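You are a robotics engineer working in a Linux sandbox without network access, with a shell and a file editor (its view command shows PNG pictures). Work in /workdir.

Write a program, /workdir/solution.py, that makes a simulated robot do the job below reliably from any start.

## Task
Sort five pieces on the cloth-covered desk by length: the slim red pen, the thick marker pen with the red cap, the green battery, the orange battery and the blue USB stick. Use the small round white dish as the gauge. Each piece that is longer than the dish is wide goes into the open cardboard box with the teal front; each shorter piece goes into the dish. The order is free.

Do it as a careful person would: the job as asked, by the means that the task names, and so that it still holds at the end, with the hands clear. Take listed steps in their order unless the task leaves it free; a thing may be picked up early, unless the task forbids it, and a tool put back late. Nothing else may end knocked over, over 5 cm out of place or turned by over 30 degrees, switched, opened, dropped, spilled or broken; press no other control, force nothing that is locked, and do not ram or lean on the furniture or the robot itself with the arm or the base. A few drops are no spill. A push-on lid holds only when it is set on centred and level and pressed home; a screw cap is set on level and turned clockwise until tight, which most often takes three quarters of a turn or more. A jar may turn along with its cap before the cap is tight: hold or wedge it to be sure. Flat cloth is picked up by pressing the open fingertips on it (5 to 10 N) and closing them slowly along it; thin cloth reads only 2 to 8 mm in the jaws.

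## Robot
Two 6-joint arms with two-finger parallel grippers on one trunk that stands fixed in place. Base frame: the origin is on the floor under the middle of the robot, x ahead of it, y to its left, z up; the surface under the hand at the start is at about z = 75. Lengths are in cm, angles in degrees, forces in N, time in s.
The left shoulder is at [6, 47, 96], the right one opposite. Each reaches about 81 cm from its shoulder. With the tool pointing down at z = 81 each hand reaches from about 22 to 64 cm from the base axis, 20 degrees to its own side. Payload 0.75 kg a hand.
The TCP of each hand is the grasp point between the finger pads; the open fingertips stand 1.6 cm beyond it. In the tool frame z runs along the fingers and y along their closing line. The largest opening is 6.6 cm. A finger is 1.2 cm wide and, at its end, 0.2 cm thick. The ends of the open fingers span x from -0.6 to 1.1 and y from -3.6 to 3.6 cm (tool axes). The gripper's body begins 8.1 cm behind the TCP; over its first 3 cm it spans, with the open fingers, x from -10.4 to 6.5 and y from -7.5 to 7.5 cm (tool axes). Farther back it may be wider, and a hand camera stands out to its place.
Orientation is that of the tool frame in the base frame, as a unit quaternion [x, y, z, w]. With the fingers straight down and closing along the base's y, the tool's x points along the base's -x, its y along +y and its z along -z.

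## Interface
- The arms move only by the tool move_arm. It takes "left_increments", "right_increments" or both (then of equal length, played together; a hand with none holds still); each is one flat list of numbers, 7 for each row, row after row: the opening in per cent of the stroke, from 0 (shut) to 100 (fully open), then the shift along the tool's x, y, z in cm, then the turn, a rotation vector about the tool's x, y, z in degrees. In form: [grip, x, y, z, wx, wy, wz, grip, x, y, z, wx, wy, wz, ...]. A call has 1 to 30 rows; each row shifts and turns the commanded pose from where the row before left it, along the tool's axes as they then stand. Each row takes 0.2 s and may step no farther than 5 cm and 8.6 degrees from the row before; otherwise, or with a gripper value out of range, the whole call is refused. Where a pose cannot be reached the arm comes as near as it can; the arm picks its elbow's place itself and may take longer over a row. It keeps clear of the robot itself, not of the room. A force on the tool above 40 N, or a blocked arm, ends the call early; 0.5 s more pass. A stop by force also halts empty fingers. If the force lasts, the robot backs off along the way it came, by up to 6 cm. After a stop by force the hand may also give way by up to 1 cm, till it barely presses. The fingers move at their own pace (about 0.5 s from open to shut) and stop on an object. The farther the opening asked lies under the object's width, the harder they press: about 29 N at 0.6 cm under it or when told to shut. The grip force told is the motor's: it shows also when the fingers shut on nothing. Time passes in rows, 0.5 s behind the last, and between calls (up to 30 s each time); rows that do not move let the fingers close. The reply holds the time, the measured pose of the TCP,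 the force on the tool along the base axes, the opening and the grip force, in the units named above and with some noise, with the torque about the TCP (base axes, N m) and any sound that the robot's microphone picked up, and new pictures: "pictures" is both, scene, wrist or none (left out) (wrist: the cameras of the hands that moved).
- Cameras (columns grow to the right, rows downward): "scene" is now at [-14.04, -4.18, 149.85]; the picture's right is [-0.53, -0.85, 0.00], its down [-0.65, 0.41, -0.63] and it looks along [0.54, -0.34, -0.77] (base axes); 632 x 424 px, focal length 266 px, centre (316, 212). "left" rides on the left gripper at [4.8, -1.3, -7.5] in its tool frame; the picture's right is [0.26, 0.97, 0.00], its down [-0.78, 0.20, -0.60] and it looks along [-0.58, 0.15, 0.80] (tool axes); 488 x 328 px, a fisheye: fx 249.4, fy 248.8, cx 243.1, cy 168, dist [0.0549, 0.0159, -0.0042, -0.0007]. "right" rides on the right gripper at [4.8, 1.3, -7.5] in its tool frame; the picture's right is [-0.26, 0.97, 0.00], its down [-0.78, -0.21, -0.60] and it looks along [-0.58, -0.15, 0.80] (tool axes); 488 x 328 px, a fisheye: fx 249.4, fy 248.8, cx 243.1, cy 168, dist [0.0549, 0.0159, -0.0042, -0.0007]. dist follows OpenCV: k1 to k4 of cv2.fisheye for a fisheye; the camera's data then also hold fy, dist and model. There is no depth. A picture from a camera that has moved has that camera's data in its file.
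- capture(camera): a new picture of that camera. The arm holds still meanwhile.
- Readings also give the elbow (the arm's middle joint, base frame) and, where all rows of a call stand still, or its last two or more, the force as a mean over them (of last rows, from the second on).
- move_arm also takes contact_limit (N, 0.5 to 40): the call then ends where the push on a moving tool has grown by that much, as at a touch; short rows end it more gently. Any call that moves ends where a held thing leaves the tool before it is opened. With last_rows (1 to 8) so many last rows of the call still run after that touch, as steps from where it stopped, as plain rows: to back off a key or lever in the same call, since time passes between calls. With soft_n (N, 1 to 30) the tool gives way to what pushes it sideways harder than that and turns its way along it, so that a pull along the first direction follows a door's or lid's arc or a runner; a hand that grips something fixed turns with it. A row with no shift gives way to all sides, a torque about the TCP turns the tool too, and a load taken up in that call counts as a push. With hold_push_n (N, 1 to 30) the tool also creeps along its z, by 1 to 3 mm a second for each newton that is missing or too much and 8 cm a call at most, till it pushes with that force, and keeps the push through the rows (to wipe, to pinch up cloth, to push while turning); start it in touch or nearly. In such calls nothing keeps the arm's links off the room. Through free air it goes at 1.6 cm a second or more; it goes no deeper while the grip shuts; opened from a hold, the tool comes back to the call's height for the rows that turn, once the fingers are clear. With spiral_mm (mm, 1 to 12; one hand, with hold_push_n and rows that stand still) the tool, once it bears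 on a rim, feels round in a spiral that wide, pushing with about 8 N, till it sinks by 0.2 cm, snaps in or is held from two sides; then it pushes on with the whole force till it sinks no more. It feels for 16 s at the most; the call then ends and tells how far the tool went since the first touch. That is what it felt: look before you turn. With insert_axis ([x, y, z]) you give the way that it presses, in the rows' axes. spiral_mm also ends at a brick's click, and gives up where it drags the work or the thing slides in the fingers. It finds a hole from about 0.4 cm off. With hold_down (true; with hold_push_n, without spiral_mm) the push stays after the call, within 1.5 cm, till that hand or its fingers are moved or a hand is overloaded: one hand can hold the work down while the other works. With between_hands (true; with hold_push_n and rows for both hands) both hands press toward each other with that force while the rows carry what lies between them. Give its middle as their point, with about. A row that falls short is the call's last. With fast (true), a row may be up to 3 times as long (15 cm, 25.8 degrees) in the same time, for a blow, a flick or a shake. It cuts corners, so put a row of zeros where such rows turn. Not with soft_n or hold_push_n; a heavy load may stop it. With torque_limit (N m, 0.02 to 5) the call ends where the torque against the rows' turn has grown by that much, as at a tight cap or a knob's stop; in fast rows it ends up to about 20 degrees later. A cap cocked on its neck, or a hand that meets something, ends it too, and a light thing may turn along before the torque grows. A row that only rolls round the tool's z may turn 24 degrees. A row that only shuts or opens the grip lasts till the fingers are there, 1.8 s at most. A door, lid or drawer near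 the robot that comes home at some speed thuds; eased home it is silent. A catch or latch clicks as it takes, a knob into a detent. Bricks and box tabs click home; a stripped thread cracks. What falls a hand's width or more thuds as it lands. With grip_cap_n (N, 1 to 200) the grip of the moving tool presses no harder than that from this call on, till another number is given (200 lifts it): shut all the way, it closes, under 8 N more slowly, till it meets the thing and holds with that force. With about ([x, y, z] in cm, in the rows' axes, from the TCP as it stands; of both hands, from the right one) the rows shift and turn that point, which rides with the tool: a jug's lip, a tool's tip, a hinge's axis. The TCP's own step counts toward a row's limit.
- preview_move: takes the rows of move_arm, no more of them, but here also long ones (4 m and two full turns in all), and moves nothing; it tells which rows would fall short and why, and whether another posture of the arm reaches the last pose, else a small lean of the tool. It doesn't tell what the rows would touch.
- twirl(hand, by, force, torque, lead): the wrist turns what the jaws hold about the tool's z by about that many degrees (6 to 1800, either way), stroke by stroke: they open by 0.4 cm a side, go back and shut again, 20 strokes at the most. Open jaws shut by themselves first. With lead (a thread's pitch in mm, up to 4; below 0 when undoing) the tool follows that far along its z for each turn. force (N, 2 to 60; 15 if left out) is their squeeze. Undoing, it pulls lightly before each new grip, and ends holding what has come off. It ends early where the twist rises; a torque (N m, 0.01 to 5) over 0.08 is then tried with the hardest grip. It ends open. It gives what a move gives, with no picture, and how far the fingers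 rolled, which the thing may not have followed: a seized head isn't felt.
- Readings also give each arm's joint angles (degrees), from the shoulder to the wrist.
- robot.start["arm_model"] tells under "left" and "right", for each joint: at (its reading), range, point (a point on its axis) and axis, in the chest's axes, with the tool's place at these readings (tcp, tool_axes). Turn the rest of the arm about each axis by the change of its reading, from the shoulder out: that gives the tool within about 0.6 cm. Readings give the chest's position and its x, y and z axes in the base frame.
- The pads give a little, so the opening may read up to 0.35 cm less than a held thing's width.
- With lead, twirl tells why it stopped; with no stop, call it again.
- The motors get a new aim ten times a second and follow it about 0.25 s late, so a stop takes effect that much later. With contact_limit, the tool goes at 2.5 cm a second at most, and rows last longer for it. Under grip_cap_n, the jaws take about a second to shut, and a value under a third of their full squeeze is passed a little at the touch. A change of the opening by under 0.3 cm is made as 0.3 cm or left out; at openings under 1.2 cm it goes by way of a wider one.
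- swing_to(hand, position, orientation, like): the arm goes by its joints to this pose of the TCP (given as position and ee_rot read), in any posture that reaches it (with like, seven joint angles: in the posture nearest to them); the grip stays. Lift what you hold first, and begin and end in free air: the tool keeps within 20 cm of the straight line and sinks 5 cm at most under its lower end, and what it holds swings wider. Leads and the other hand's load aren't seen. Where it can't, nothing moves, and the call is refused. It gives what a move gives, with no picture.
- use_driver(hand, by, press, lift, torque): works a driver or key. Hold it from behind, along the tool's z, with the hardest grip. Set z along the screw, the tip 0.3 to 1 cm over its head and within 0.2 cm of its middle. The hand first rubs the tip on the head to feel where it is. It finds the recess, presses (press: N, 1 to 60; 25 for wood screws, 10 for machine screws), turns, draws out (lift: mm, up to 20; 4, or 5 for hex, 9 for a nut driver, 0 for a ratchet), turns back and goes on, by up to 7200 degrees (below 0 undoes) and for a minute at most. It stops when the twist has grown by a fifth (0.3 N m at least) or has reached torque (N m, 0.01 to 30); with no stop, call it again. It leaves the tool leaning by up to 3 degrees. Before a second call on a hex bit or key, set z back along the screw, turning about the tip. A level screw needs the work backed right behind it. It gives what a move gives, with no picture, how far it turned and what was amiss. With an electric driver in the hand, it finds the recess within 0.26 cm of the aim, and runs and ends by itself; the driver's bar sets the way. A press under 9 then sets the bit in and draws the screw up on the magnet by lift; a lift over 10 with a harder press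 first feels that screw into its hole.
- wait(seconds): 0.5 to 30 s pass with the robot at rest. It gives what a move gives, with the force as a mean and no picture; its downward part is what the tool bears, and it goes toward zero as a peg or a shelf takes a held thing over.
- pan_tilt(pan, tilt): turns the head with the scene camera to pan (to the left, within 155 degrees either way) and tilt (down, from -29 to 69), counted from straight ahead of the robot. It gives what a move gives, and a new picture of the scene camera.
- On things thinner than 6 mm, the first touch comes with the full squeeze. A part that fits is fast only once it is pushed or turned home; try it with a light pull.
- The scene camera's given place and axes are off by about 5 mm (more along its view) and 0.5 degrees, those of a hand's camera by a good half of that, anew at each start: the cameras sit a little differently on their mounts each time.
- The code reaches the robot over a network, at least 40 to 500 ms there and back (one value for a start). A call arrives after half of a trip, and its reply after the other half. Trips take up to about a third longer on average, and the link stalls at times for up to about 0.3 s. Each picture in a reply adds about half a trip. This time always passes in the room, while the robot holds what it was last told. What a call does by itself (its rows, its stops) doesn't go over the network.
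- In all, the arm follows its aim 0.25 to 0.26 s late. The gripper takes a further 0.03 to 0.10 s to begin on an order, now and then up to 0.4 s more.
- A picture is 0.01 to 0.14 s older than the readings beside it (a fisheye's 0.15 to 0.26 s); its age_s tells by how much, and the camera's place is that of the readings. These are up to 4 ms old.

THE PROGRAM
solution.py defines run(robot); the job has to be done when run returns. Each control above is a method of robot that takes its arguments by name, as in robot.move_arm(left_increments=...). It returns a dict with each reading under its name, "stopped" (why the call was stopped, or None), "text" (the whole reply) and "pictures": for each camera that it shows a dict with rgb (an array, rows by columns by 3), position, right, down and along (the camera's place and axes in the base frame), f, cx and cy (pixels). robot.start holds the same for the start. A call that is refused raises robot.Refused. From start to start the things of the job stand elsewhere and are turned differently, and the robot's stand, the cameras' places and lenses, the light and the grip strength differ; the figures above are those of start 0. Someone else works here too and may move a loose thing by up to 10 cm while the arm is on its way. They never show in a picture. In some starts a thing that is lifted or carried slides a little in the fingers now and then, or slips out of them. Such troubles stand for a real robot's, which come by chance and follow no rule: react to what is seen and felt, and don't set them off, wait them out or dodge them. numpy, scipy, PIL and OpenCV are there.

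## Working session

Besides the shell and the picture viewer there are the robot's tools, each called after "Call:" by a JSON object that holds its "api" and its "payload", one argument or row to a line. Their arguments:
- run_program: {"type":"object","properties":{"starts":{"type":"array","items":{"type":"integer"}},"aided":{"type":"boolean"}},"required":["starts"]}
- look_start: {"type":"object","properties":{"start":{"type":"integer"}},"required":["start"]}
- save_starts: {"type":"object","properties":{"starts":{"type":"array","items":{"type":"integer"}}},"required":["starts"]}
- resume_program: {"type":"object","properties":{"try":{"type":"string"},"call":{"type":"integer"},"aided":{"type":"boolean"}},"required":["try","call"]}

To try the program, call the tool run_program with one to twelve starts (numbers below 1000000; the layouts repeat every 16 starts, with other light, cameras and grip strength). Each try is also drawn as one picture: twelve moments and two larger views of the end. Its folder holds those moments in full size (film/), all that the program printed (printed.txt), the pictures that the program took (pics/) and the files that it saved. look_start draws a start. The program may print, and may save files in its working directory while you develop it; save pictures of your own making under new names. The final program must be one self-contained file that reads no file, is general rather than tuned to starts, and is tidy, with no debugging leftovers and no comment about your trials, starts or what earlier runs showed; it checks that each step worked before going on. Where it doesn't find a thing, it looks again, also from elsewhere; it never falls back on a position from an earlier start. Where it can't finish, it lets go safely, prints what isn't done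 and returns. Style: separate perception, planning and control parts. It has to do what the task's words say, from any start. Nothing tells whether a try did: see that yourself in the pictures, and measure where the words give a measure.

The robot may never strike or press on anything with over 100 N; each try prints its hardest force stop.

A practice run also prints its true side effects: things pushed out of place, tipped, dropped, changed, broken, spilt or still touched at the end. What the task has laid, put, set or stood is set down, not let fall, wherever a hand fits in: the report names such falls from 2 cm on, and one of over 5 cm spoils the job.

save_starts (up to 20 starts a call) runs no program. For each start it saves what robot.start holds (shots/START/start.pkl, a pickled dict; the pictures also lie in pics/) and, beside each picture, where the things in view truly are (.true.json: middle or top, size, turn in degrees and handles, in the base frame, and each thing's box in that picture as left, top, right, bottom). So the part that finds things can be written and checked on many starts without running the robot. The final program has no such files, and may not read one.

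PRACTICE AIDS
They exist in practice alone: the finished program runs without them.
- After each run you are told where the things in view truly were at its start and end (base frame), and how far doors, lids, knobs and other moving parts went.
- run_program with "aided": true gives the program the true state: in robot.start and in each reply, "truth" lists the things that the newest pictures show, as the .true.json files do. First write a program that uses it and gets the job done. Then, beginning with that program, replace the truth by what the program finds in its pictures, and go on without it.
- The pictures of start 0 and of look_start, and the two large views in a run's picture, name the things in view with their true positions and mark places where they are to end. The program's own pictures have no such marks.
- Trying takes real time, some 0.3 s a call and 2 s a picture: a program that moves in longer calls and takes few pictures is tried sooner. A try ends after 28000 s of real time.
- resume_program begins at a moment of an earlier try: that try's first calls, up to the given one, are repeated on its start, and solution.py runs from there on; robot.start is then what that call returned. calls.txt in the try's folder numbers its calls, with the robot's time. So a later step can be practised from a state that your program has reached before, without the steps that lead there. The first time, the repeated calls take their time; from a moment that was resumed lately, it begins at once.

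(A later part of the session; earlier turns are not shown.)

View /workdir/v/m.png

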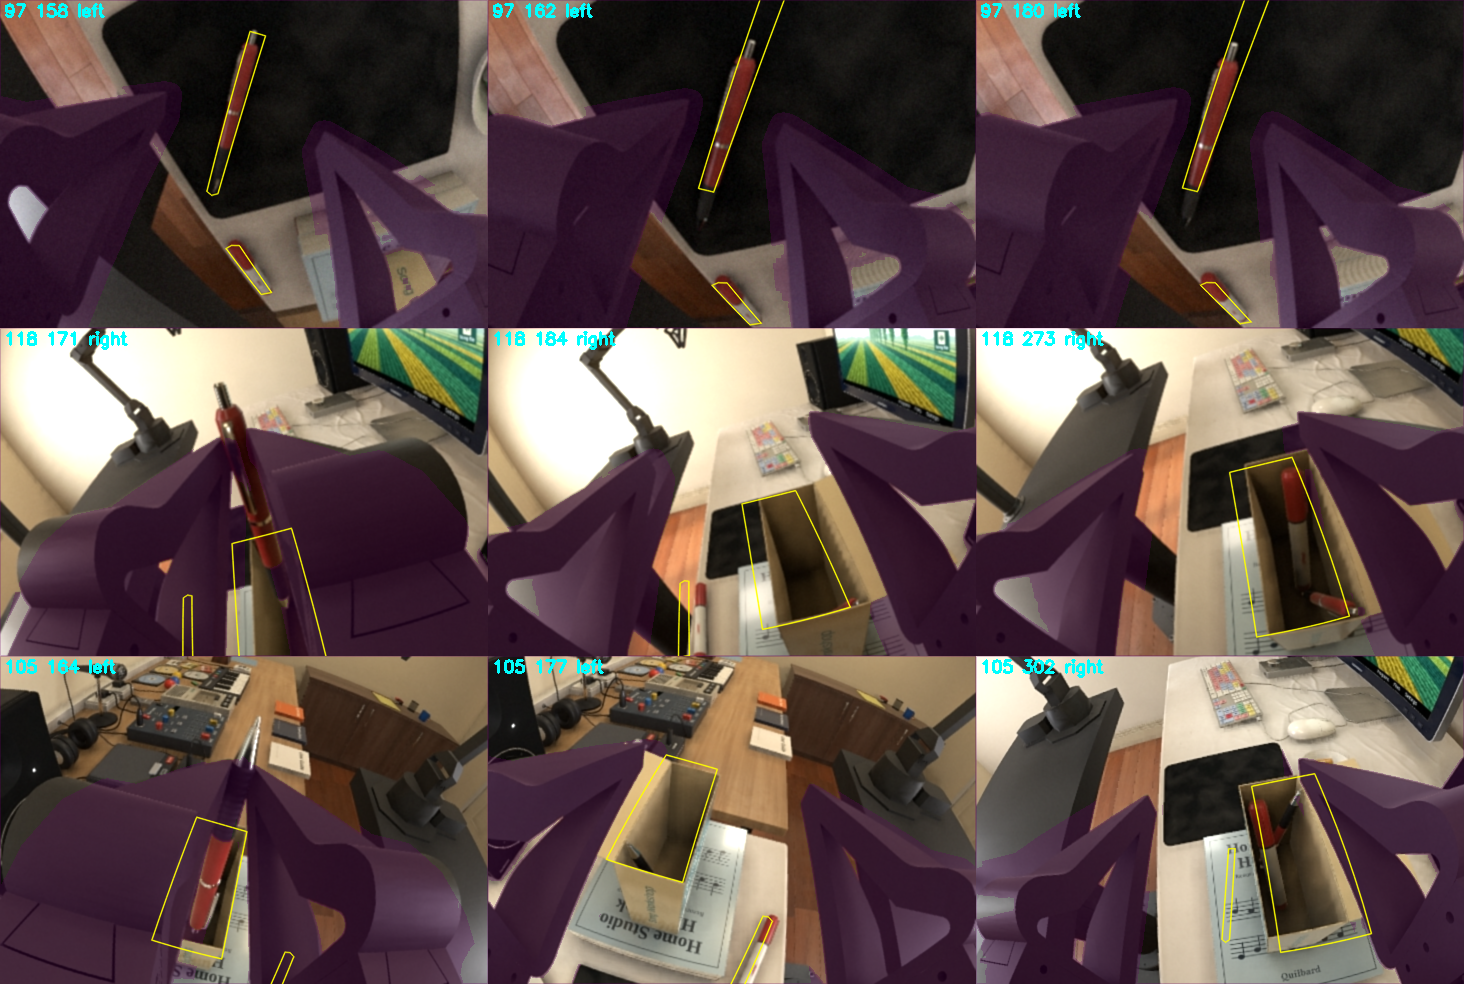

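```bash
cd /workdir; ls; wc -l src/*; cat src/a_head.py src/b_picture.py
```

```text
dev
pics
runs
shots
solution.py
src
start0
v
  174 src/a_head.py
  145 src/b_picture.py
  279 src/c_shapes.py
  153 src/d_scene.py
  142 src/e_model.py
  276 src/f_plan.py
  153 src/g_control.py
  321 src/h_job.py
 1643 total
"""Sort five pieces on a desk by length, with a round dish as the gauge.

Pieces that are shorter than the dish is wide are laid into the dish; longer ones are turned
upright and lowered into the open box. The program has four parts: perception (pictures to
poses), planning (poses to hand poses and paths), control (paths to calls of the robot) and
the job, which ties them together and checks every step. Lengths are in cm, angles in degrees.
"""
import copy
import itertools
from contextlib import contextmanager
from dataclasses import dataclass, replace
from typing import NamedTuple

import cv2
import numpy as np
from scipy.optimize import least_squares
from scipy.spatial.transform import Rotation

UP = np.array([0.0, 0.0, 1.0])
SIDES = ("left", "right")

# The sizes of the things. Where they are is found anew at every start.
DESK_Z, MAT_Z, BOOKS_Z = 75.0, 75.3, 80.0
BOOKS_SIZE = np.array([23.1, 19.4, BOOKS_Z - DESK_Z])
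MAT_SIZE = np.array([21.2, 26.2, MAT_Z - DESK_Z])
BOX_SIZE = np.array([13.9, 5.8, 13.7])
RIM_Z = BOOKS_Z + BOX_SIZE[2]
DISH_HEIGHT, DISH_FLOOR, DISH_FLAT = 2.4, 0.4, 0.55

# The robot's build.
SHOULDERS = {"left": np.array([6.0, 47.0, 96.0]), "right": np.array([6.0, -47.0, 96.0])}
UPPER_ARM, FOREARM, HAND_LENGTH = 30.59, 30.0, 19.97
PLATE_FRONT, PLATE_FOOT, PLATE_TOP = 17.5, 77.5, 83.3
FULL_OPENING = 6.6
TIP = np.array([0.3, 0.0, 1.75])
# Sections of one finger in the tool frame: z, its span in x, and its inner and outer face,
# counted from half the opening.
FINGER_SECTIONS = np.array([(1.75, -0.2, 0.85, 0.0, 0.2), (-3.6, -2.1, 2.0, 0.5, 2.4),
                            (-4.3, -2.3, 2.65, 0.6, 2.6), (-5.5, -2.7, 2.65, 0.7, 2.8),
                            (-7.5, -2.2, 2.2, 0.8, 2.8)])


# ======================================================================================
# Geometry. Most functions also take stacks of their arguments.
# ======================================================================================

def norm(v):
    return np.sqrt(np.einsum("...i,...i->...", v, v))


def dot(a, b):
    return np.einsum("...i,...i->...", a, b)


def unit(v):
    return v / np.maximum(norm(v), 1e-9)[..., None]


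def vectors(x, y, z):
    return np.stack(np.broadcast_arrays(x, y, z), -1).astype(float)


def level(heading):
    """The horizontal unit vector with this heading."""
    return vectors(np.cos(np.radians(heading)), np.sin(np.radians(heading)), 0.0)


def heading_of(v):
    return np.degrees(np.arctan2(v[..., 1], v[..., 0]))


def wrapped(angle, period=360.0):
    return (angle + period / 2) % period - period / 2


def ramp(value, low, high):
    return np.clip((value - low) / (high - low), 0.0, 1.0)


def turn(axis, angle):
    """The rotation about the x, y or z axis (0, 1 or 2)."""
    angle = np.radians(np.asarray(angle, float))
    i, j = (axis + 1) % 3, (axis + 2) % 3
    matrix = np.zeros(angle.shape + (3, 3))
    matrix[..., axis, axis] = 1.0
    matrix[..., i, i] = matrix[..., j, j] = np.cos(angle)
    matrix[..., j, i] = np.sin(angle)
    matrix[..., i, j] = -np.sin(angle)
    return matrix


def from_rotvec(rotvec):
    return Rotation.from_rotvec(rotvec, degrees=True).as_matrix()


def to_rotvec(matrix):
    return Rotation.from_matrix(matrix).as_rotvec(degrees=True)


def grid(*values):
    """Every combination of the values, one to a row."""
    return np.stack([axis.ravel() for axis in np.meshgrid(*values, indexing="ij")], 1)


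class Pose(NamedTuple):
    """A frame: its origin, and its axes as columns."""
    position: np.ndarray
    axes: np.ndarray

    def carry(self, points):
        """Points given in this frame, in the base frame."""
        return self.position[..., None, :] + points @ np.swapaxes(self.axes, -1, -2)

    def shifted(self, by):
        return Pose(self.position + by, self.axes)


@dataclass(frozen=True)
class Place:
    """Where a thing is: its middle and the direction of its length. quality tells how well a
    picture agrees with that, and seen what share of the thing's outline the picture can show."""
    middle: np.ndarray
    direction: np.ndarray
    scale: float = 1.0
    quality: float = 0.0
    seen: float = 0.0

    def local(self, points):
        """The points in the thing's level frame: along it, to its left, and up."""
        return (points - self.middle) @ turn(2, heading_of(self.direction))

    def shifted(self, by):
        return replace(self, middle=self.middle + by)


def outside(*excesses):
    """The signed distance from a box, given by how far a point exceeds it along each axis."""
    excesses = np.broadcast_arrays(*excesses)
    return (np.sqrt(sum(np.maximum(excess, 0.0) ** 2 for excess in excesses))
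            + np.minimum(np.maximum.reduce(excesses), 0.0))


def beside(place, size, points):
    """The signed horizontal distance from the footprint of a rectangular thing."""
    local = place.local(points)
    return outside(np.abs(local[..., 0]) - size[0] / 2, np.abs(local[..., 1]) - size[1] / 2)


def finger_points(opening, steps):
    """Corners of both fingers in the tool frame, as [..., finger, section, corner, xyz]."""
    z = np.linspace(FINGER_SECTIONS[0, 0], FINGER_SECTIONS[-1, 0], steps)
    x0, x1, y0, y1 = (np.interp(-z, -FINGER_SECTIONS[:, 0], column)
                      for column in FINGER_SECTIONS.T[1:])
    half = np.asarray(opening, float)[..., None] / 2
    one = np.stack([vectors(x, y + half, z) for x, y in itertools.product((x0, x1), (y0, y1))], -2)
    return np.stack([one, one * [1, -1, 1]], -4)


def best_of(merit, start, spread, low=-np.inf, high=np.inf, count=120, rounds=8):
    """Maximises merit, a function of a stack of parameter rows, by the cross-entropy method."""
    random = np.random.default_rng(0)
    best, spread = np.array(start, float), np.array(spread, float)
    mean, scatter = best, np.eye(len(best))
    for _ in range(rounds):
        noise = random.standard_normal((count, len(best))) @ np.linalg.cholesky(scatter).T
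        trials = np.clip(np.vstack([best, mean, mean + noise * spread]), low, high)
        values = merit(trials)
        elite = trials[np.argsort(-values)[:count // 8]]
        best = elite[0]
        offsets = (elite - 0.5 * (mean + elite.mean(0))) / np.maximum(spread, 1e-9)
        mean, scatter = elite.mean(0), 0.1 * scatter + offsets.T @ offsets / len(elite)
    return best, float(values.max())


# ======================================================================================
# Perception: pictures
# ======================================================================================

def colour_map(image, name):
    """For each pixel of a white-balanced image, how surely it has the colour, from 0 to 1."""
    red, green, blue = np.moveaxis(image, -1, 0)
    top = image.max(-1)
    chroma = top - image.min(-1)
    saturation = chroma / (top + 0.06)
    hue = np.degrees(np.arctan2(np.sqrt(3.0) * (green - blue), 2 * red - green - blue))
    if name == "light":
        return np.log(image.mean(-1) + 0.05)
    if name == "cool":
        return np.log((green + 0.02) / (red + 0.02))
    if name == "white":
        return ramp(saturation, 0.3, 0.18) * ramp(top, 0.25, 0.5)
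    if name == "black":
        return ramp(top, 0.36, 0.24) * ramp(chroma, 0.12, 0.06)
    middle, sure, doubtful, pale, rich, strong = {
        "red": (0, 14, 24, 0.08, 0.2, 0.17), "orange": (33, 12, 20, 0.25, 0.45, 0.36),
        "green": (130, 25, 42, 0.1, 0.25, 0.22), "blue": (222, 16, 26, 0.1, 0.28, 0.26),
        "teal": (192, 13, 22, 0.25, 0.5, 0.1), "card": (45, 16, 30, 0.07, 0.2, 0.04),
        "cover": (200, 35, 55, 0.04, 0.14, 0.08)}[name]
    return (ramp(np.abs(wrapped(hue - middle)), doubtful, sure) * ramp(saturation, pale, rich)
            * ramp(chroma, 0.25 * strong, strong))


def white_of(pixels):
    """The colour of the cloth: the commonest tint among the bright, nearly grey pixels."""
    pixels = pixels[(pixels.min(1) > 50) & (pixels.max(1) < 250)]
    tints = np.log(pixels[:, [0, 2]] / pixels[:, [1]])
    grey = norm((tints - [0.06, -0.08]) / [0.22, 0.17]) < 1.0
    grey &= tints[:, 0] - tints[:, 1] > -0.1
    if grey.sum() < 200:
        return np.array([170.0, 160.0, 147.0])
    pixels = pixels[grey]
    return np.median(pixels[pixels[:, 1] >= np.median(pixels[:, 1])], axis=0)


class Picture:
    """One picture, its camera, and which of its pixels are free of the robot itself."""

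    def __init__(self, data, shift=0.0):
        self.rgb = cv2.GaussianBlur(np.asarray(data["rgb"], np.float32)[..., :3], (0, 0), 0.6)
        self.position = np.array(data["position"], float) + shift
        axes = np.array([data["right"], data["down"], data["along"]], float).T
        self.axes = Rotation.from_matrix(axes).as_matrix()
        self.focal = np.array([data["f"], data.get("fy", data["f"])], float)
        self.centre = np.array([data["cx"], data["cy"]], float) - 0.5
        self.dist = data.get("dist")
        self.free = np.pad(np.ones(np.array(self.rgb.shape[:2]) - 2, np.float32), 1)
        self.white = white_of(self.rgb[::3, ::3].reshape(-1, 3))
        self.leeway, self._maps = 0.25, {}

    def coarse(self):
        """The same picture, more forgiving of outlines that are a little out of place."""
        other = copy.copy(self)
        other.leeway = 0.6
        return other

    def turned(self, rotvec, pivot):
        """The same picture, with its camera turned about a point."""
        other, rotation = copy.copy(self), from_rotvec(rotvec)
        other.position = pivot + rotation @ (self.position - pivot)
        other.axes = rotation @ self.axes
        return other

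    def _bent(self, angle):
        return angle * np.polyval([*self.dist[::-1], 1.0], angle ** 2)

    def project(self, points):
        local = (points - self.position) @ self.axes
        side, depth = local[..., :2], local[..., 2:]
        if self.dist is None:
            return self.centre + self.focal * side / np.maximum(depth, 1e-3)
        radius = np.maximum(norm(side), 1e-9)[..., None]
        angle = np.minimum(np.arctan2(radius, depth), 1.6)
        return self.centre + self.focal * side / radius * self._bent(angle)

    def on_level(self, pixels, z):
        """Where the pixels' rays meet the horizontal plane at z."""
        side = (np.asarray(pixels, float) - self.centre) / self.focal
        radius = np.maximum(norm(side), 1e-9)[..., None]
        if self.dist is None:
            angle = np.arctan(radius)
        else:
            table = np.linspace(0.0, 1.6, 400)
            angle = np.interp(radius, self._bent(table), table)
        rays = np.concatenate([side / radius * np.sin(angle), np.cos(angle)], -1) @ self.axes.T
        return self.position + rays * (z - self.position[2]) / np.minimum(rays[..., 2:], -1e-3)

    def map(self, name):
        if name == "free":
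            return self.free
        if name not in self._maps:
            self._maps[name] = colour_map(self.rgb / self.white, name).astype(np.float32)
        return self._maps[name]

    def sample(self, name, pixels):
        """A map's values at the pixels; 0 outside the picture."""
        flat = np.clip(pixels, -9, 9999).reshape(-1, pixels.shape[-2], 2).astype(np.float32)
        return cv2.remap(self.map(name), flat, None, cv2.INTER_LINEAR).reshape(pixels.shape[:-1])

    def without(self, groups, margin, only=True):
        """The same picture with the hull of each group of points marked as hidden."""
        mask = np.zeros(self.free.shape, np.uint8)
        for points in groups:
            ahead = points[unit(points - self.position) @ self.axes[:, 2] > 0.15]
            if len(ahead):
                cv2.fillConvexPoly(mask, cv2.convexHull(np.rint(self.project(ahead)).astype(np.int32)), 1)
        brush = cv2.getStructuringElement(cv2.MORPH_ELLIPSE, (2 * margin + 1, 2 * margin + 1))
        other = copy.copy(self)
        other.free = self.free * ~((cv2.dilate(mask, brush) > 0) & only)
        return other

    def without_fingers(self, hand, opening):
        """Hides the hand's own fingers: the dark grey pixels near where they have to be."""
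        fingers = hand.carry(finger_points(opening, 12).reshape(-1, 3)).reshape(2, -1, 4, 3)
        dark = (self.rgb.max(-1) < 105) & (np.ptp(self.rgb, axis=-1) < 26)
        dark = cv2.morphologyEx(dark.astype(np.uint8), cv2.MORPH_OPEN, np.ones((3, 3)))
        return self.without([finger[i:i + 2].reshape(-1, 3) for finger in fingers for i in range(11)],
                            12, only=cv2.dilate(dark, np.ones((3, 3))) > 0)

    def blobs(self, colour):
        """The pixels of each connected patch of a colour."""
        mask = (self.map(colour) * self.free > 0.45).astype(np.uint8)
        count, labels, stats, _ = cv2.connectedComponentsWithStats(
            cv2.morphologyEx(mask, cv2.MORPH_CLOSE, np.ones((3, 3))))
        return [np.argwhere(labels == label)[:, ::-1].astype(float)
                for label in range(1, count) if stats[label, cv2.CC_STAT_AREA] >= 8]

    def astride(self, edge, inward, depth=np.inf):
        """Pixels just inside and just outside an outline, and whether both can be seen. They
        lie at several distances from it, so that agreement peaks sharply."""
        strides = np.resize([0.45, 1.0, 0.7], edge.shape[-2])
        reach = (strides * (self.leeway + 1.5 * norm(edge - self.position) / self.focal[0]))[..., None]
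        inner = self.project(edge + inward * np.minimum(reach, depth))
        outer = self.project(edge - inward * reach)
        return inner, outer, np.minimum(self.sample("free", inner), self.sample("free", outer))

    def step(self, name, inner, outer):
        return self.sample(name, inner) - self.sample(name, outer)
```

```bash
cd /workdir; cat src/c_shapes.py
```

```text
# ======================================================================================
# Perception: what the things look like, and how they are found
# ======================================================================================

def in_work_area(points):
    x, y = points[..., 0], points[..., 1]
    return (x > 12.0) & (x < 80.0) & (np.abs(y) < 50.0)


class Shape:
    """Something that is found by laying its outline over a picture.

    probes(picture, middles, directions, scales) gives, for a stack of trial places, how well
    each probe on the outline agrees, whether it can be seen, and its weight. guesses(picture,
    books) gives rough places that are worth a closer fit.
    """
    good_enough = 0.55

    def merit(self, picture, middles, directions, scales):
        agreement, seen, weights = self.probes(picture, middles, directions, scales)
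        return (agreement * seen + 0.25 * (1.0 - seen)) @ weights / weights.sum()

    def judged(self, picture, place):
        """The place with its quality: the agreement of the seen probes, less if they are few."""
        agreement, seen, weights = self.probes(
            picture, place.middle[None], place.direction[None], np.array([place.scale]))
        share, total = np.average([seen[0], (agreement * seen)[0]], axis=1, weights=weights)
        return replace(place, quality=total / max(share, 0.6), seen=share)

    def fit(self, picture, guess, reach=0.8, swing=10.0, stretch=0.0):
        """The level place near a guess that agrees best with the picture."""
        def places(rows):
            return vectors(rows[..., 0], rows[..., 1], guess.middle[2]), level(rows[..., 2]), rows[..., 3]

        start = [*guess.middle[:2], heading_of(guess.direction), 1.0]
        row, _ = best_of(lambda rows: self.merit(picture, *places(rows)), start,
                         [reach, reach, swing, stretch], count=80)
        return self.judged(picture, Place(*places(row)))

    def find(self, picture, books=None, near=None, within=np.inf, allowed=in_work_area):
        """The best place in the picture, or None. near is where it was last known to be."""
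        guesses = [guess for guess in self.guesses(picture, books) if allowed(guess.middle)]
        guesses += [] if near is None else [near]

        def distance(place):
            return 0.0 if near is None else norm(place.middle - near.middle)

        def rank(place):
            return (place.quality - 0.25) * max(place.seen, 0.6) - 0.004 * min(distance(place), 30.0)

        guesses = [self.judged(picture, guess) for guess in guesses if distance(guess) < within + 3]
        fits = [self.fit(picture, guess) for guess in sorted(guesses, key=rank)[-4:]]
        fits = [fit for fit in fits if fit.quality >= self.good_enough and distance(fit) < within]
        return max(fits, key=rank, default=None)


class Band(NamedTuple):
    """A coloured stretch of a piece, measured along it from its middle."""
    colour: str
    start: float
    end: float
    radius: float
    weight: float = 1.0


class Piece(Shape):
    """A rod with coloured bands. The first band is the one that catches the eye."""

    def __init__(self, name, length, width, height, *bands):
        self.name, self.length, self.width, self.height = name, length, width, height
        self.bands = bands

    def axis(self, middle, direction, count=7):
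        """Points along the piece, such that balls of its width around them fill it."""
        half = (self.length - self.height) / 2
        return middle[..., None, :] + direction[..., None, :] * np.linspace(-half, half, count)[:, None]

    def probes(self, picture, middles, directions, scales):
        parts, directions = [], directions[:, None]
        for colour, start, end, radius, weight in self.bands:
            stations = np.linspace(start, end, 9)
            spine = middles[:, None] + directions * (scales[:, None] * stations)[..., None]
            rays = unit(spine - picture.position)
            across = unit(np.cross(directions, rays))
            edges = [spine[:, 1:-1] + sign * radius * across[:, 1:-1] for sign in (1, -1)]
            inward = [-sign * across[:, 1:-1] for sign in (1, -1)]
            for index, sign in ((0, -1), (8, 1)):
                ray = rays[:, [index]]
                away = dot(sign * directions, ray)[..., None]
                outward = unit(sign * directions - away * ray)
                is_end_face = abs(stations[index]) >= self.length / 2
                bulge = 0.45 * self.height * (np.abs(away) if is_end_face else away)
                edges.append(spine[:, [index]] + bulge * outward
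                             + across[:, [index]] * radius * np.array([[-0.3], [0.0], [0.3]]))
                inward.append(np.repeat(-outward, 3, axis=1))
            inner, outer, seen = picture.astride(np.hstack(edges), np.hstack(inward), radius)
            inside = picture.sample(colour, inner)
            crisp = inside * np.tanh(np.abs(picture.step("light", inner, outer)) / 0.25)
            if colour in ("white", "black"):
                agreement = inside - 0.6 + 0.6 * crisp
            else:
                agreement = 0.65 * (inside - picture.sample(colour, outer)) + 0.35 * crisp
            parts.append((agreement, seen, weight * np.r_[np.ones(14), np.full(6, 1.5)]))
        return [np.concatenate(part, -1) for part in zip(*parts)]

    def guesses(self, picture, books):
        band, guesses = self.bands[0], []
        for pixels in picture.blobs(band.colour):
            points = picture.on_level(pixels, BOOKS_Z + self.height / 2)
            if beside(books, BOOKS_SIZE, points.mean(0)) > 0.0:
                points = picture.on_level(pixels, MAT_Z + self.height / 2)
                if beside(books, BOOKS_SIZE, points.mean(0)) < 0.0:
                    continue
            centre = points.mean(0)
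            variances, ways = np.linalg.eigh(np.cov(points[:, :2].T))
            width, length = np.sqrt(12.0 * np.maximum(variances, 0.0))
            full = band.end - band.start
            if 0.3 * full < length < 1.5 * full and width < 2 * band.radius + 2.5:
                spare = max(full - length, 0.0) / 2
                for sign, slide in itertools.product((1, -1), (0.0, spare, -spare)[:3 if spare > 0.6 else 1]):
                    direction = sign * np.append(ways[:, 1], 0.0)
                    middle = centre - direction * ((band.start + band.end) / 2 + slide)
                    guesses.append(Place(middle, direction))
        return guesses

    def fit_in_hand(self, picture, hand, hold):
        """Where the piece lies between the fingers. Both holds are places in the tool frame."""
        pivot = hold.middle + hold.direction * dot(TIP - hold.middle, hold.direction)

        def holds(rows):
            slide, swing, deeper, aside, askew = rows.T
            direction = turn(1, swing) @ unit(hold.direction + np.radians(askew)[:, None] * [0, 1, 0])[..., None]
            direction = direction[..., 0]
            along = dot(hold.middle - pivot, hold.direction) + slide
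            return pivot + vectors(0.0, aside, deeper) + direction * along[:, None], direction

        def merit(rows):
            middles, directions = holds(rows)
            unlikely = ((rows / [4.0, 60.0, 1.2, 1.0, 10.0]) ** 2).sum(1)
            return self.merit(picture, hand.carry(middles), directions @ hand.axes.T,
                              np.ones(len(rows))) - 0.15 * unlikely

        row, _ = max((best_of(merit, [0.0, swing, 0.0, 0.0, 0.0], [1.0, 12.0, 0.3, 0.2, 1.5], count=160, rounds=10)
                      for swing in (0.0, 25.0, 55.0, -25.0)), key=lambda result: result[1])
        middles, directions = holds(row[None])
        seen = self.judged(picture, Place(hand.carry(middles)[0], hand.axes @ directions[0]))
        return Place(middles[0], directions[0], quality=seen.quality)


class Outline(Shape):
    """Straight edges of a level thing: colour, two ends, and the way to the colour's side."""

    def __init__(self, name, edges, good_enough):
        self.name, self.edges, self.good_enough = name, edges, good_enough

    def probes(self, picture, middles, directions, scales):
        frames, parts = Pose(middles, turn(2, heading_of(directions))), []
        for colour, start, end, inside in self.edges:
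            start, end, inside = np.array([start, end, inside], float)
            edge = frames.carry(start + np.linspace(0.06, 0.94, 15)[:, None] * (end - start))
            across = unit(np.cross((frames.axes @ (end - start))[:, None], edge - picture.position))
            inward = across * np.sign(dot(across, (frames.axes @ inside)[:, None]))[..., None]
            inner, outer, seen = picture.astride(edge, inward)
            parts.append((picture.step(colour, inner, outer), seen, np.full(15, norm(end - start))))
        return [np.concatenate(part, -1) for part in zip(*parts)]


class Box(Outline):
    """The box by its teal front. Its place is the middle of its rim, with the front to its left."""

    def __init__(self):
        x, y = BOX_SIZE[:2] / 2
        super().__init__("box", [("teal", (-x, y, 0), (x, y, 0), (0, 0, -1)),
                                 ("teal", (-x, y, 0), (-x, y, -8), (1, 0, 0)),
                                 ("teal", (x, y, 0), (x, y, -8), (-1, 0, 0))], 0.4)

    def guesses(self, picture, books):
        guesses = []
        for pixels in picture.blobs("teal"):
            front = picture.on_level(pixels.mean(0), RIM_Z - 5.0)
            area = len(pixels) * (norm(front - picture.position) / picture.focal[0]) ** 2
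            if area > 15.0:
                for heading, back in grid([60.0, 75.0, 90.0, 105.0, 120.0], np.arange(-2.0, 2.1)):
                    middle = front + 5.0 * UP + (BOX_SIZE[1] / 2 + back) * level(heading - 90.0)
                    guesses.append(Place(middle, level(heading)))
        return guesses


class Rim(Outline):
    """The box as a hand sees it from above: an opening lined with brown card."""

    def __init__(self):
        x, y = BOX_SIZE[:2] / 2
        super().__init__("rim", [("card", (-x, y, 0), (x, y, 0), (0, -1, 0)),
                                 ("card", (-x, y, 0), (-x, -y, 0), (1, 0, 0)),
                                 ("card", (x, y, 0), (x, -y, 0), (-1, 0, 0))], 0.3)

    def around(self, picture, box):
        fits = [self.fit(picture, box.shifted(shift), reach=1.0, swing=4.0)
                for shift in grid([-1.2, 1.2], [-1.2, 1.2], 0.0)]
        best = max(fits, key=lambda fit: fit.quality)
        return best if best.quality >= self.good_enough else None


class Books(Outline):
    """The books that the box stands on. Their place is the middle of the top cover."""

    def __init__(self):
        x, y, thickness = BOOKS_SIZE / 2
        super().__init__("books", [("cover", (-x, y, -thickness), (x, y, -thickness), (0, 0, 1)),
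                                   ("cover", (-x, -y, 0), (x, -y, 0), (0, 1, 0)),
                                   ("cover", (x, -y, 0), (x, y, 0), (-1, 0, 0)),
                                   ("cover", (-x, -y, 0), (-x, y, 0), (1, 0, 0))], 0.0)

    def under(self, picture, box):
        guess = Place(vectors(*box.middle[:2], BOOKS_Z), box.direction)
        return self.fit(picture, self.fit(picture, guess, reach=2.5, swing=4.0), swing=2.0)


class Mat(Outline):
    """The black mat: ground that is known to be free of other things."""

    def __init__(self):
        corners = np.array([(1, 1, 0), (-1, 1, 0), (-1, -1, 0), (1, -1, 0)]) * MAT_SIZE / 2
        super().__init__("mat", [("black", a, b, -a - b)
                                 for a, b in zip(corners, np.roll(corners, 1, 0))], 0.4)

    def guesses(self, picture, books):
        middles = grid(np.arange(22.0, 66.0, 0.7), np.arange(-35.0, 35.0, 0.7), MAT_Z)
        directions = np.broadcast_to(books.direction, middles.shape)
        merits = self.merit(picture, middles, directions, np.ones(len(middles)))
        return [Place(middle, books.direction) for middle in middles[np.argsort(-merits)[:3]]]


class Dish(Shape):
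    """A ring with a sharp edge, white inside, and of a cooler white than the cloth around it."""
    name, length, good_enough = "dish", 11.0, 0.5

    def probes(self, picture, middles, directions, scales):
        outward = level(np.arange(0.0, 360.0, 9.0))
        edge = middles[:, None] + outward * (scales * 0.49 * self.length)[:, None, None]
        inner, outer, seen = picture.astride(edge, -outward)
        middle = (inner + outer) / 2
        tangent = unit(np.roll(middle, 1, -2) - np.roll(middle, -1, -2))
        tangent *= np.abs(dot(tangent[..., ::-1] * [1, -1], inner - middle))[..., None]
        across, along = picture.step("light", inner, outer), picture.step("light", middle + tangent, middle - tangent)
        sharp = (np.where(across > 0.0, 1.0, 0.5) * across ** 2 - along ** 2) / (across ** 2 + along ** 2 + 0.035 ** 2)
        wall, cloth = picture.project(edge - 0.9 * outward), picture.project(edge + 1.2 * outward)
        white = picture.sample("white", wall)
        plain = white * seen * picture.sample("white", cloth)
        cooler = (picture.step("cool", wall, cloth) * plain).sum(-1) / (plain.sum(-1) + 2.0)
        return white * sharp * (0.7 + 0.3 * ramp(cooler, 0.004, 0.014))[:, None], seen, np.ones(len(outward))

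    def guesses(self, picture, books):
        middles = grid(np.arange(22.0, 78.0, 0.7), np.arange(-42.0, 42.0, 0.7), DESK_Z + DISH_HEIGHT)
        middles = middles[picture.sample("white", picture.project(middles)) > 0.0]
        middles = middles[beside(books, BOOKS_SIZE, middles) > 0.4 * self.length]
        if not len(middles):
            return []
        merits, guesses = self.merit(picture.coarse(), middles, None, np.ones(len(middles))), []
        for _ in range(5):
            guesses.append(Place(middles[merits.argmax()], level(0.0)))
            merits[norm(middles - guesses[-1].middle) < 3.0] = -np.inf
        return guesses


BOX, BOOKS, MAT, DISH = Box(), Books(), Mat(), Dish()
RIM = Rim()
PIECES = (
    Piece("blue USB stick", 5.4, 1.9, 1.0, Band("blue", -2.7, 1.5, 0.98), Band("white", 1.6, 2.7, 0.6, 0.25)),
    Piece("green battery", 5.0, 1.4, 1.4, Band("green", -2.35, 2.35, 0.7)),
    Piece("orange battery", 5.0, 1.4, 1.4, Band("orange", -2.35, 2.35, 0.7)),
    Piece("slim red pen", 14.2, 1.05, 1.05, Band("red", -6.3, 1.95, 0.53),
          Band("black", 2.0, 5.3, 0.5, 0.15), Band("white", 5.3, 6.9, 0.28, 0.3)),
    Piece("thick marker pen", 13.5, 1.65, 1.7, Band("red", 2.5, 6.75, 0.9), Band("red", -6.75, -5.9, 0.8, 0.5),
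          Band("white", -5.9, 2.3, 0.82, 0.4)),
)
```

```bash
cd /workdir; cat src/d_scene.py src/e_model.py
```

```text
# ======================================================================================
# Perception: the scene
# ======================================================================================

class View(NamedTuple):
    """A picture of a hand's camera, and where the motors read the hand to be."""
    picture: Picture
    hand: Pose

    def twisted(self, twist):
        return self.picture.turned(twist, self.hand.position)


class Scene:
    """Where the things are, and how long they were measured to be. shift is what has to be added
    to the head camera's given place; by_head holds the things last seen by that camera."""

    def __init__(self):
        self.places, self.lengths, self.by_head, self.ruled_out = {}, {}, set(), []
        self.shift, self.shift_doubt = np.zeros(3), 1.2

    def knows_layout(self):
        return all(shape in self.places for shape in (BOX, BOOKS, MAT, DISH))

    def note(self, shape, place, by_head=False):
        if place is not None:
            self.places[shape] = place
            (self.by_head.add if by_head else self.by_head.discard)(shape)
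        return place

    def forget(self, shape):
        self.places.pop(shape, None)
        self.by_head.discard(shape)

    def rule_out(self, piece):
        """A hand found nothing at the piece's place: the head camera is no longer believed there."""
        self.ruled_out.append((piece, self.places[piece].middle))
        self.forget(piece)

    def with_moved(self, shapes, by):
        other = copy.copy(self)
        other.places = {shape: place.shifted(by) if shape in shapes else place
                        for shape, place in self.places.items()}
        return other

    def on_cloth(self, points):
        """Whether the points lie on the part of the desk that the job takes up."""
        around_dish = norm(points - self.places[DISH].middle) < 9.0 if DISH in self.places else False
        around_mat = beside(self.places[MAT], MAT_SIZE, points) < 9.5
        around_books = beside(self.places[BOOKS].shifted([0.0, 6.0, 0.0]), BOOKS_SIZE + [0.0, 2.0, 0.0], points) < 10.0
        return in_work_area(points) & (around_dish | around_mat | around_books)

    def in_dish(self, piece):
        place = self.places.get(piece)
        return place is not None and norm((place.middle - self.places[DISH].middle)[:2]) < 0.38 * DISH.length

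    def find(self, shape, picture, near=None, within=np.inf):
        """Looks for the dish or a piece outside the box, and measures it if it is new."""
        box, (x, y, z) = self.places[BOX], BOX_SIZE / 2
        frame = Pose(box.middle, turn(2, heading_of(box.direction)))
        picture = picture.without([frame.carry(grid([-x, 0.0, x], [-y, y], [2.0 - 2 * z, -z, 0.0])),
                                   frame.carry(grid([-x, 0.0, x], [-y, -3 * y], 0.5))], 0)
        near, allowed = near or self.places.get(shape), self.on_cloth
        if shape is DISH:
            within, allowed = min(within, 13.0), in_work_area
        place = shape.find(picture, self.places[BOOKS], near, within, allowed)
        if place is not None and shape not in self.lengths:
            self.lengths[shape] = shape.length * shape.fit(picture, place, 0.3, 3.0, stretch=0.08).scale
        return place

    def refresh(self, shape, picture):
        """Looks for a thing in a picture of the head camera. A thing whose last place is hidden
        is taken to be still there."""
        last = self.places.get(shape)
        if last is not None and shape.judged(picture, last).seen < 0.87 * last.seen:
            return None
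        if shape in (BOX, MAT):
            place = shape.find(picture, self.places.get(BOOKS), last)
        else:
            place = self.find(shape, picture)
        least_seen = 0.6 if shape in PIECES or last is None else 0.87 * last.seen
        if place is None or place.seen < least_seen or any(
                piece is shape and norm(middle - place.middle) < 2.5 for piece, middle in self.ruled_out):
            return None
        return self.note(shape, place, by_head=True)

    def survey(self, picture, pieces):
        """Takes in a picture of the head camera and returns the pieces that it shows."""
        if self.refresh(BOX, picture) and BOOKS not in self.places:
            self.note(BOOKS, BOOKS.under(picture, self.places[BOX]), True)
        if BOOKS in self.places:
            self.refresh(MAT, picture)
        if MAT not in self.places:
            return []
        self.refresh(DISH, picture)
        return [piece for piece in pieces if self.refresh(piece, picture)]


class Registration:
    """Estimates two errors of the robot's senses from things that several pictures show: the
    twist of a hand against its readings, and the shift of the head camera."""

    def __init__(self, scene, twist):
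        self.scene, self.twist, self.tracks = scene, twist, {}
        self.expected = np.r_[twist, scene.shift[:2], 0.0]
        self.doubts = np.r_[3.0, 3.0, 3.0, scene.shift_doubt, scene.shift_doubt, 0.5]

    def add(self, view, places):
        """Takes in the places that a view gave under the twist so far. Moves the scene by the
        change of the shift, and returns the new twist."""
        picture, scene = view.twisted(self.twist), self.scene
        for shape, place in places.items():
            if place is not None:
                self.tracks.setdefault(shape, []).append((view, picture.project(place.middle), place.middle))
        x = least_squares(self._misfits, self.expected).x
        change = vectors(x[3], x[4], 0.0) - scene.shift
        scene.places, scene.shift = scene.with_moved(scene.by_head, change).places, scene.shift + change
        if any(len(track) > 2 and shape in scene.by_head for shape, track in self.tracks.items()):
            scene.shift_doubt = 0.3
        self.twist = x[:3]
        return self.twist

    def _misfits(self, x):
        rows, scene = [(x - self.expected) / self.doubts], self.scene
        for shape, track in self.tracks.items():
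            spots = [(view.twisted(x[:3]).on_level(pixel, middle[2] + x[5])[:2],
                      0.012 * norm(middle - view.picture.position)) for view, pixel, middle in track]
            if shape in scene.by_head:
                spots.append(((scene.places[shape].middle - scene.shift)[:2] + x[3:5], 0.4))
            rows += [np.arcsinh((a - b) / np.hypot(doubt_a, doubt_b))
                     for (a, doubt_a), (b, doubt_b) in itertools.combinations(spots, 2)]
        return np.concatenate(rows)


def coloured_area(picture, colour, points, cell):
    """How many square cm of a colour are seen over a grid of points."""
    pixels = picture.project(points)
    return float((picture.sample(colour, pixels) * picture.sample("free", pixels)).sum()) * cell ** 2


def shows_in_dish(picture, piece, dish):
    offsets, band = grid(np.arange(-5.0, 5.0, 0.2), np.arange(-5.0, 5.0, 0.2), -1.0), piece.bands[0]
    area = coloured_area(picture, band.colour, dish.middle + offsets[norm(offsets[:, :2]) < 4.8], 0.2)
    return area > 0.6 * band.radius * (band.end - band.start)


def shows_in_box(picture, piece, box):
    x, y = BOX_SIZE[:2] / 2
    frame = Pose(box.middle, turn(2, heading_of(box.direction)))
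    points = frame.carry(grid(np.arange(-x, x, 0.15), np.arange(-y, y, 0.15), 0.0))
    return coloured_area(picture, piece.bands[0].colour, points, 0.15) > 0.4


# ======================================================================================
# Planning: the arm, and what is in its way
# ======================================================================================

def tool_axes(heading, tilt=0.0, roll=0.0):
    """Fingers down and the camera facing the heading; then the fingers tilted toward the
    heading and rolled about it."""
    return turn(2, heading) @ turn(0, roll) @ turn(1, 180.0 - np.asarray(tilt, float))


def wrist_offset(side, pose):
    return pose.position - HAND_LENGTH * pose.axes[..., 2] - SHOULDERS[side]


def joints_of(side, pose):
    """Waist, lean of upper arm and forearm from the vertical, and the wrist's three angles."""
    wrist = wrist_offset(side, pose)
    reach = np.clip(norm(wrist), 5.0, UPPER_ARM + FOREARM)
    waist, lean = heading_of(wrist), np.degrees(np.arccos(unit(wrist)[..., 2]))

    def corner(own, other):
        return np.degrees(np.arccos(np.clip((own ** 2 + reach ** 2 - other ** 2) / (2 * own * reach), -1, 1)))

    upper, fore = lean - corner(UPPER_ARM, FOREARM), lean + corner(FOREARM, UPPER_ARM)
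    m = np.swapaxes(turn(2, waist) @ turn(1, fore), -1, -2) @ pose.axes
    angles = np.degrees([np.arctan2(m[..., 1, 2], m[..., 0, 2]), np.arccos(np.clip(m[..., 2, 2], -1, 1)),
                         np.arctan2(m[..., 2, 1], -m[..., 2, 0])])
    return np.stack([waist, upper, fore, *angles], -1)


def links_of(side, joints):
    """The elbow, the wrist and the tool's pose at these joint angles."""
    waist, upper, fore, swivel, bend, spin = np.moveaxis(joints, -1, 0)
    elbow = SHOULDERS[side] + UPPER_ARM * (turn(2, waist) @ turn(1, upper))[..., 2]
    forearm = turn(2, waist) @ turn(1, fore)
    wrist = elbow + FOREARM * forearm[..., 2]
    axes = forearm @ turn(2, swivel) @ turn(1, bend) @ turn(2, spin)
    return elbow, wrist, Pose(wrist + HAND_LENGTH * axes[..., 2], axes)


def joint_slack(side, pose):
    """How far, in degrees, a pose stays from the joints' limits and from singular postures."""
    _, upper, _, swivel, bend, spin = np.moveaxis(joints_of(side, pose), -1, 0)
    stretch = UPPER_ARM + FOREARM - norm(wrist_offset(side, pose))
    camera_off_forearm = np.maximum(88.0 - bend, 112.0 - np.abs(spin))
    return np.minimum.reduce([80.5 - upper, 5.0 * (stretch - 0.7), (bend - 12.0) / 2, 123.0 - bend,
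                              170.0 - np.abs(swivel), 170.0 - np.abs(spin), camera_off_forearm])


def hand_balls():
    """Balls (x, y, z, radius) in the tool frame that cover the hand behind the fingers."""
    rail = grid([-1.3, 1.6], np.linspace(-6.7, 6.7, 8), [-8.6, -10.4], 1.15)
    front_camera = grid(5.4, [-1.3, 1.3], [-8.1, -10.0], 1.4)
    rear_camera = grid([-9.2, -6.0], [-2.8, 0.0, 2.8], [-10.2, -12.5], 1.4)
    motor = grid(0.0, 0.0, [-13.0, -16.5, -20.0], 3.6)
    return np.vstack([rail, front_camera, rear_camera, motor])


HAND_BALLS = hand_balls()
# Balls along the forearm: distance from the wrist, and radius.
FOREARM_BALLS = np.array([(4.0, 3.9), (7.0, 4.3), (10.0, 4.3), (14.0, 2.8), (17.0, 2.5),
                          (20.0, 2.5), (23.0, 2.5), (27.0, 3.0)])


class Obstacles:
    """Distances from the things of a scene, leaving out the piece that is being handled."""
    CLUTTER_Z = DESK_Z + 4.0

    def __init__(self, scene, handled=None):
        self.box, self.books, self.mat, self.dish = (scene.places[shape] for shape in (BOX, BOOKS, MAT, DISH))
        self.lid = self.box.shifted(BOX_SIZE[1] * level(heading_of(self.box.direction) - 90.0))
        self.back = max(self.dish.middle[0] + DISH.length / 2, self.books.middle[0] + 18.0) + 4.0
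        self.pieces = [(piece, scene.places[piece]) for piece in PIECES
                       if piece is not handled and piece in scene.places]

    def from_fixtures(self, points):
        """From the robot's plate, books, box and lid, and the unknown back of the desk."""
        x, z = points[..., 0], points[..., 2]
        return np.minimum.reduce([
            outside(x - PLATE_FRONT, z - PLATE_TOP), self.back - x,
            outside(beside(self.books, BOOKS_SIZE, points), z - BOOKS_Z),
            outside(beside(self.box, BOX_SIZE, points), z - RIM_Z),
            outside(beside(self.lid, BOX_SIZE, points), z - RIM_Z - 1.2)])

    def from_dish(self, points):
        radius, rim = norm((points - self.dish.middle)[..., :2]), DISH.length / 2
        run, rise = rim * (1.0 - DISH_FLAT), DISH_HEIGHT - DISH_FLOOR
        above = points[..., 2] - DESK_Z - DISH_FLOOR
        slope = (above * run - (radius - rim + run) * rise) / np.hypot(run, rise)
        return np.where(radius < rim, np.minimum(above, np.maximum(slope, above - rise)),
                        outside(radius - rim, above - rise))

    def from_pieces(self, points):
        nearest = np.full(points.shape[:-1], 50.0)
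        for piece, place in self.pieces:
            excess = np.abs(place.local(points)) - np.array([piece.length, piece.width, piece.height]) / 2
            nearest = np.minimum(nearest, outside(*np.moveaxis(excess, -1, 0)))
        return nearest

    def from_clutter(self, points):
        """From low things that may stand anywhere off the mat."""
        z = points[..., 2]
        return np.minimum(outside(-beside(self.mat, MAT_SIZE, points), z - self.CLUTTER_Z), z - MAT_Z - 1.5)

    def from_all(self, points):
        return np.minimum.reduce([self.from_fixtures(points), self.from_dish(points), self.from_clutter(points)])

    def in_sight(self, picture, spots):
        """Whether a camera sees the spots, each with some of the ground around it."""
        around = spots[:, None] + 2.0 * level(np.arange(0.0, 360.0, 60.0))
        lines = spots[:, None] + np.arange(1.0, 30.0)[:, None] * unit(picture.position - spots)[:, None]
        return ((picture.sample("free", picture.project(around)).mean(-1) > 0.9)
                & (self.from_fixtures(lines).min(-1) > 0.5))

    def arm_room(self, side, pose):
        """The least distance of hand and forearm, less what is uncertain about their places."""
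        elbow, wrist, _ = links_of(side, joints_of(side, pose))
        forearm = wrist[..., None, :] + unit(elbow - wrist)[..., None, :] * FOREARM_BALLS[:, :1]
        radii = np.r_[HAND_BALLS[:, 3] + 0.03 * norm(HAND_BALLS[:, :3]), FOREARM_BALLS[:, 1] + 0.6]
        balls = np.concatenate([pose.carry(HAND_BALLS[:, :3]), forearm], -2)
        return (self.from_all(balls) - radii).min(-1)


def fingers_at(pose, opening):
    points = finger_points(opening, 9)
    return pose.carry(points.reshape(*points.shape[:-4], -1, 3))


def robot_hulls(side, pose, opening):
    """Groups of points whose hulls cover the plate and one arm."""
    elbow, wrist, _ = links_of(side, joints_of(side, pose))
    around = np.vstack([np.eye(3), -np.eye(3)])
    hand = pose.carry(HAND_BALLS[:, :3])[:, None] + around * HAND_BALLS[:, 3, None, None]
    return [grid([0.0, PLATE_FRONT], [-60.0, 60.0], [PLATE_FOOT, PLATE_TOP]), hand.reshape(-1, 3),
            fingers_at(pose, opening), np.vstack([wrist + 4.5 * around, elbow + 4.0 * around]),
            np.vstack([SHOULDERS[side] + 5.0 * around, elbow + 4.0 * around])]


def held_points(piece, hold, pose):
    return pose.carry(piece.axis(hold.middle, hold.direction))
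```

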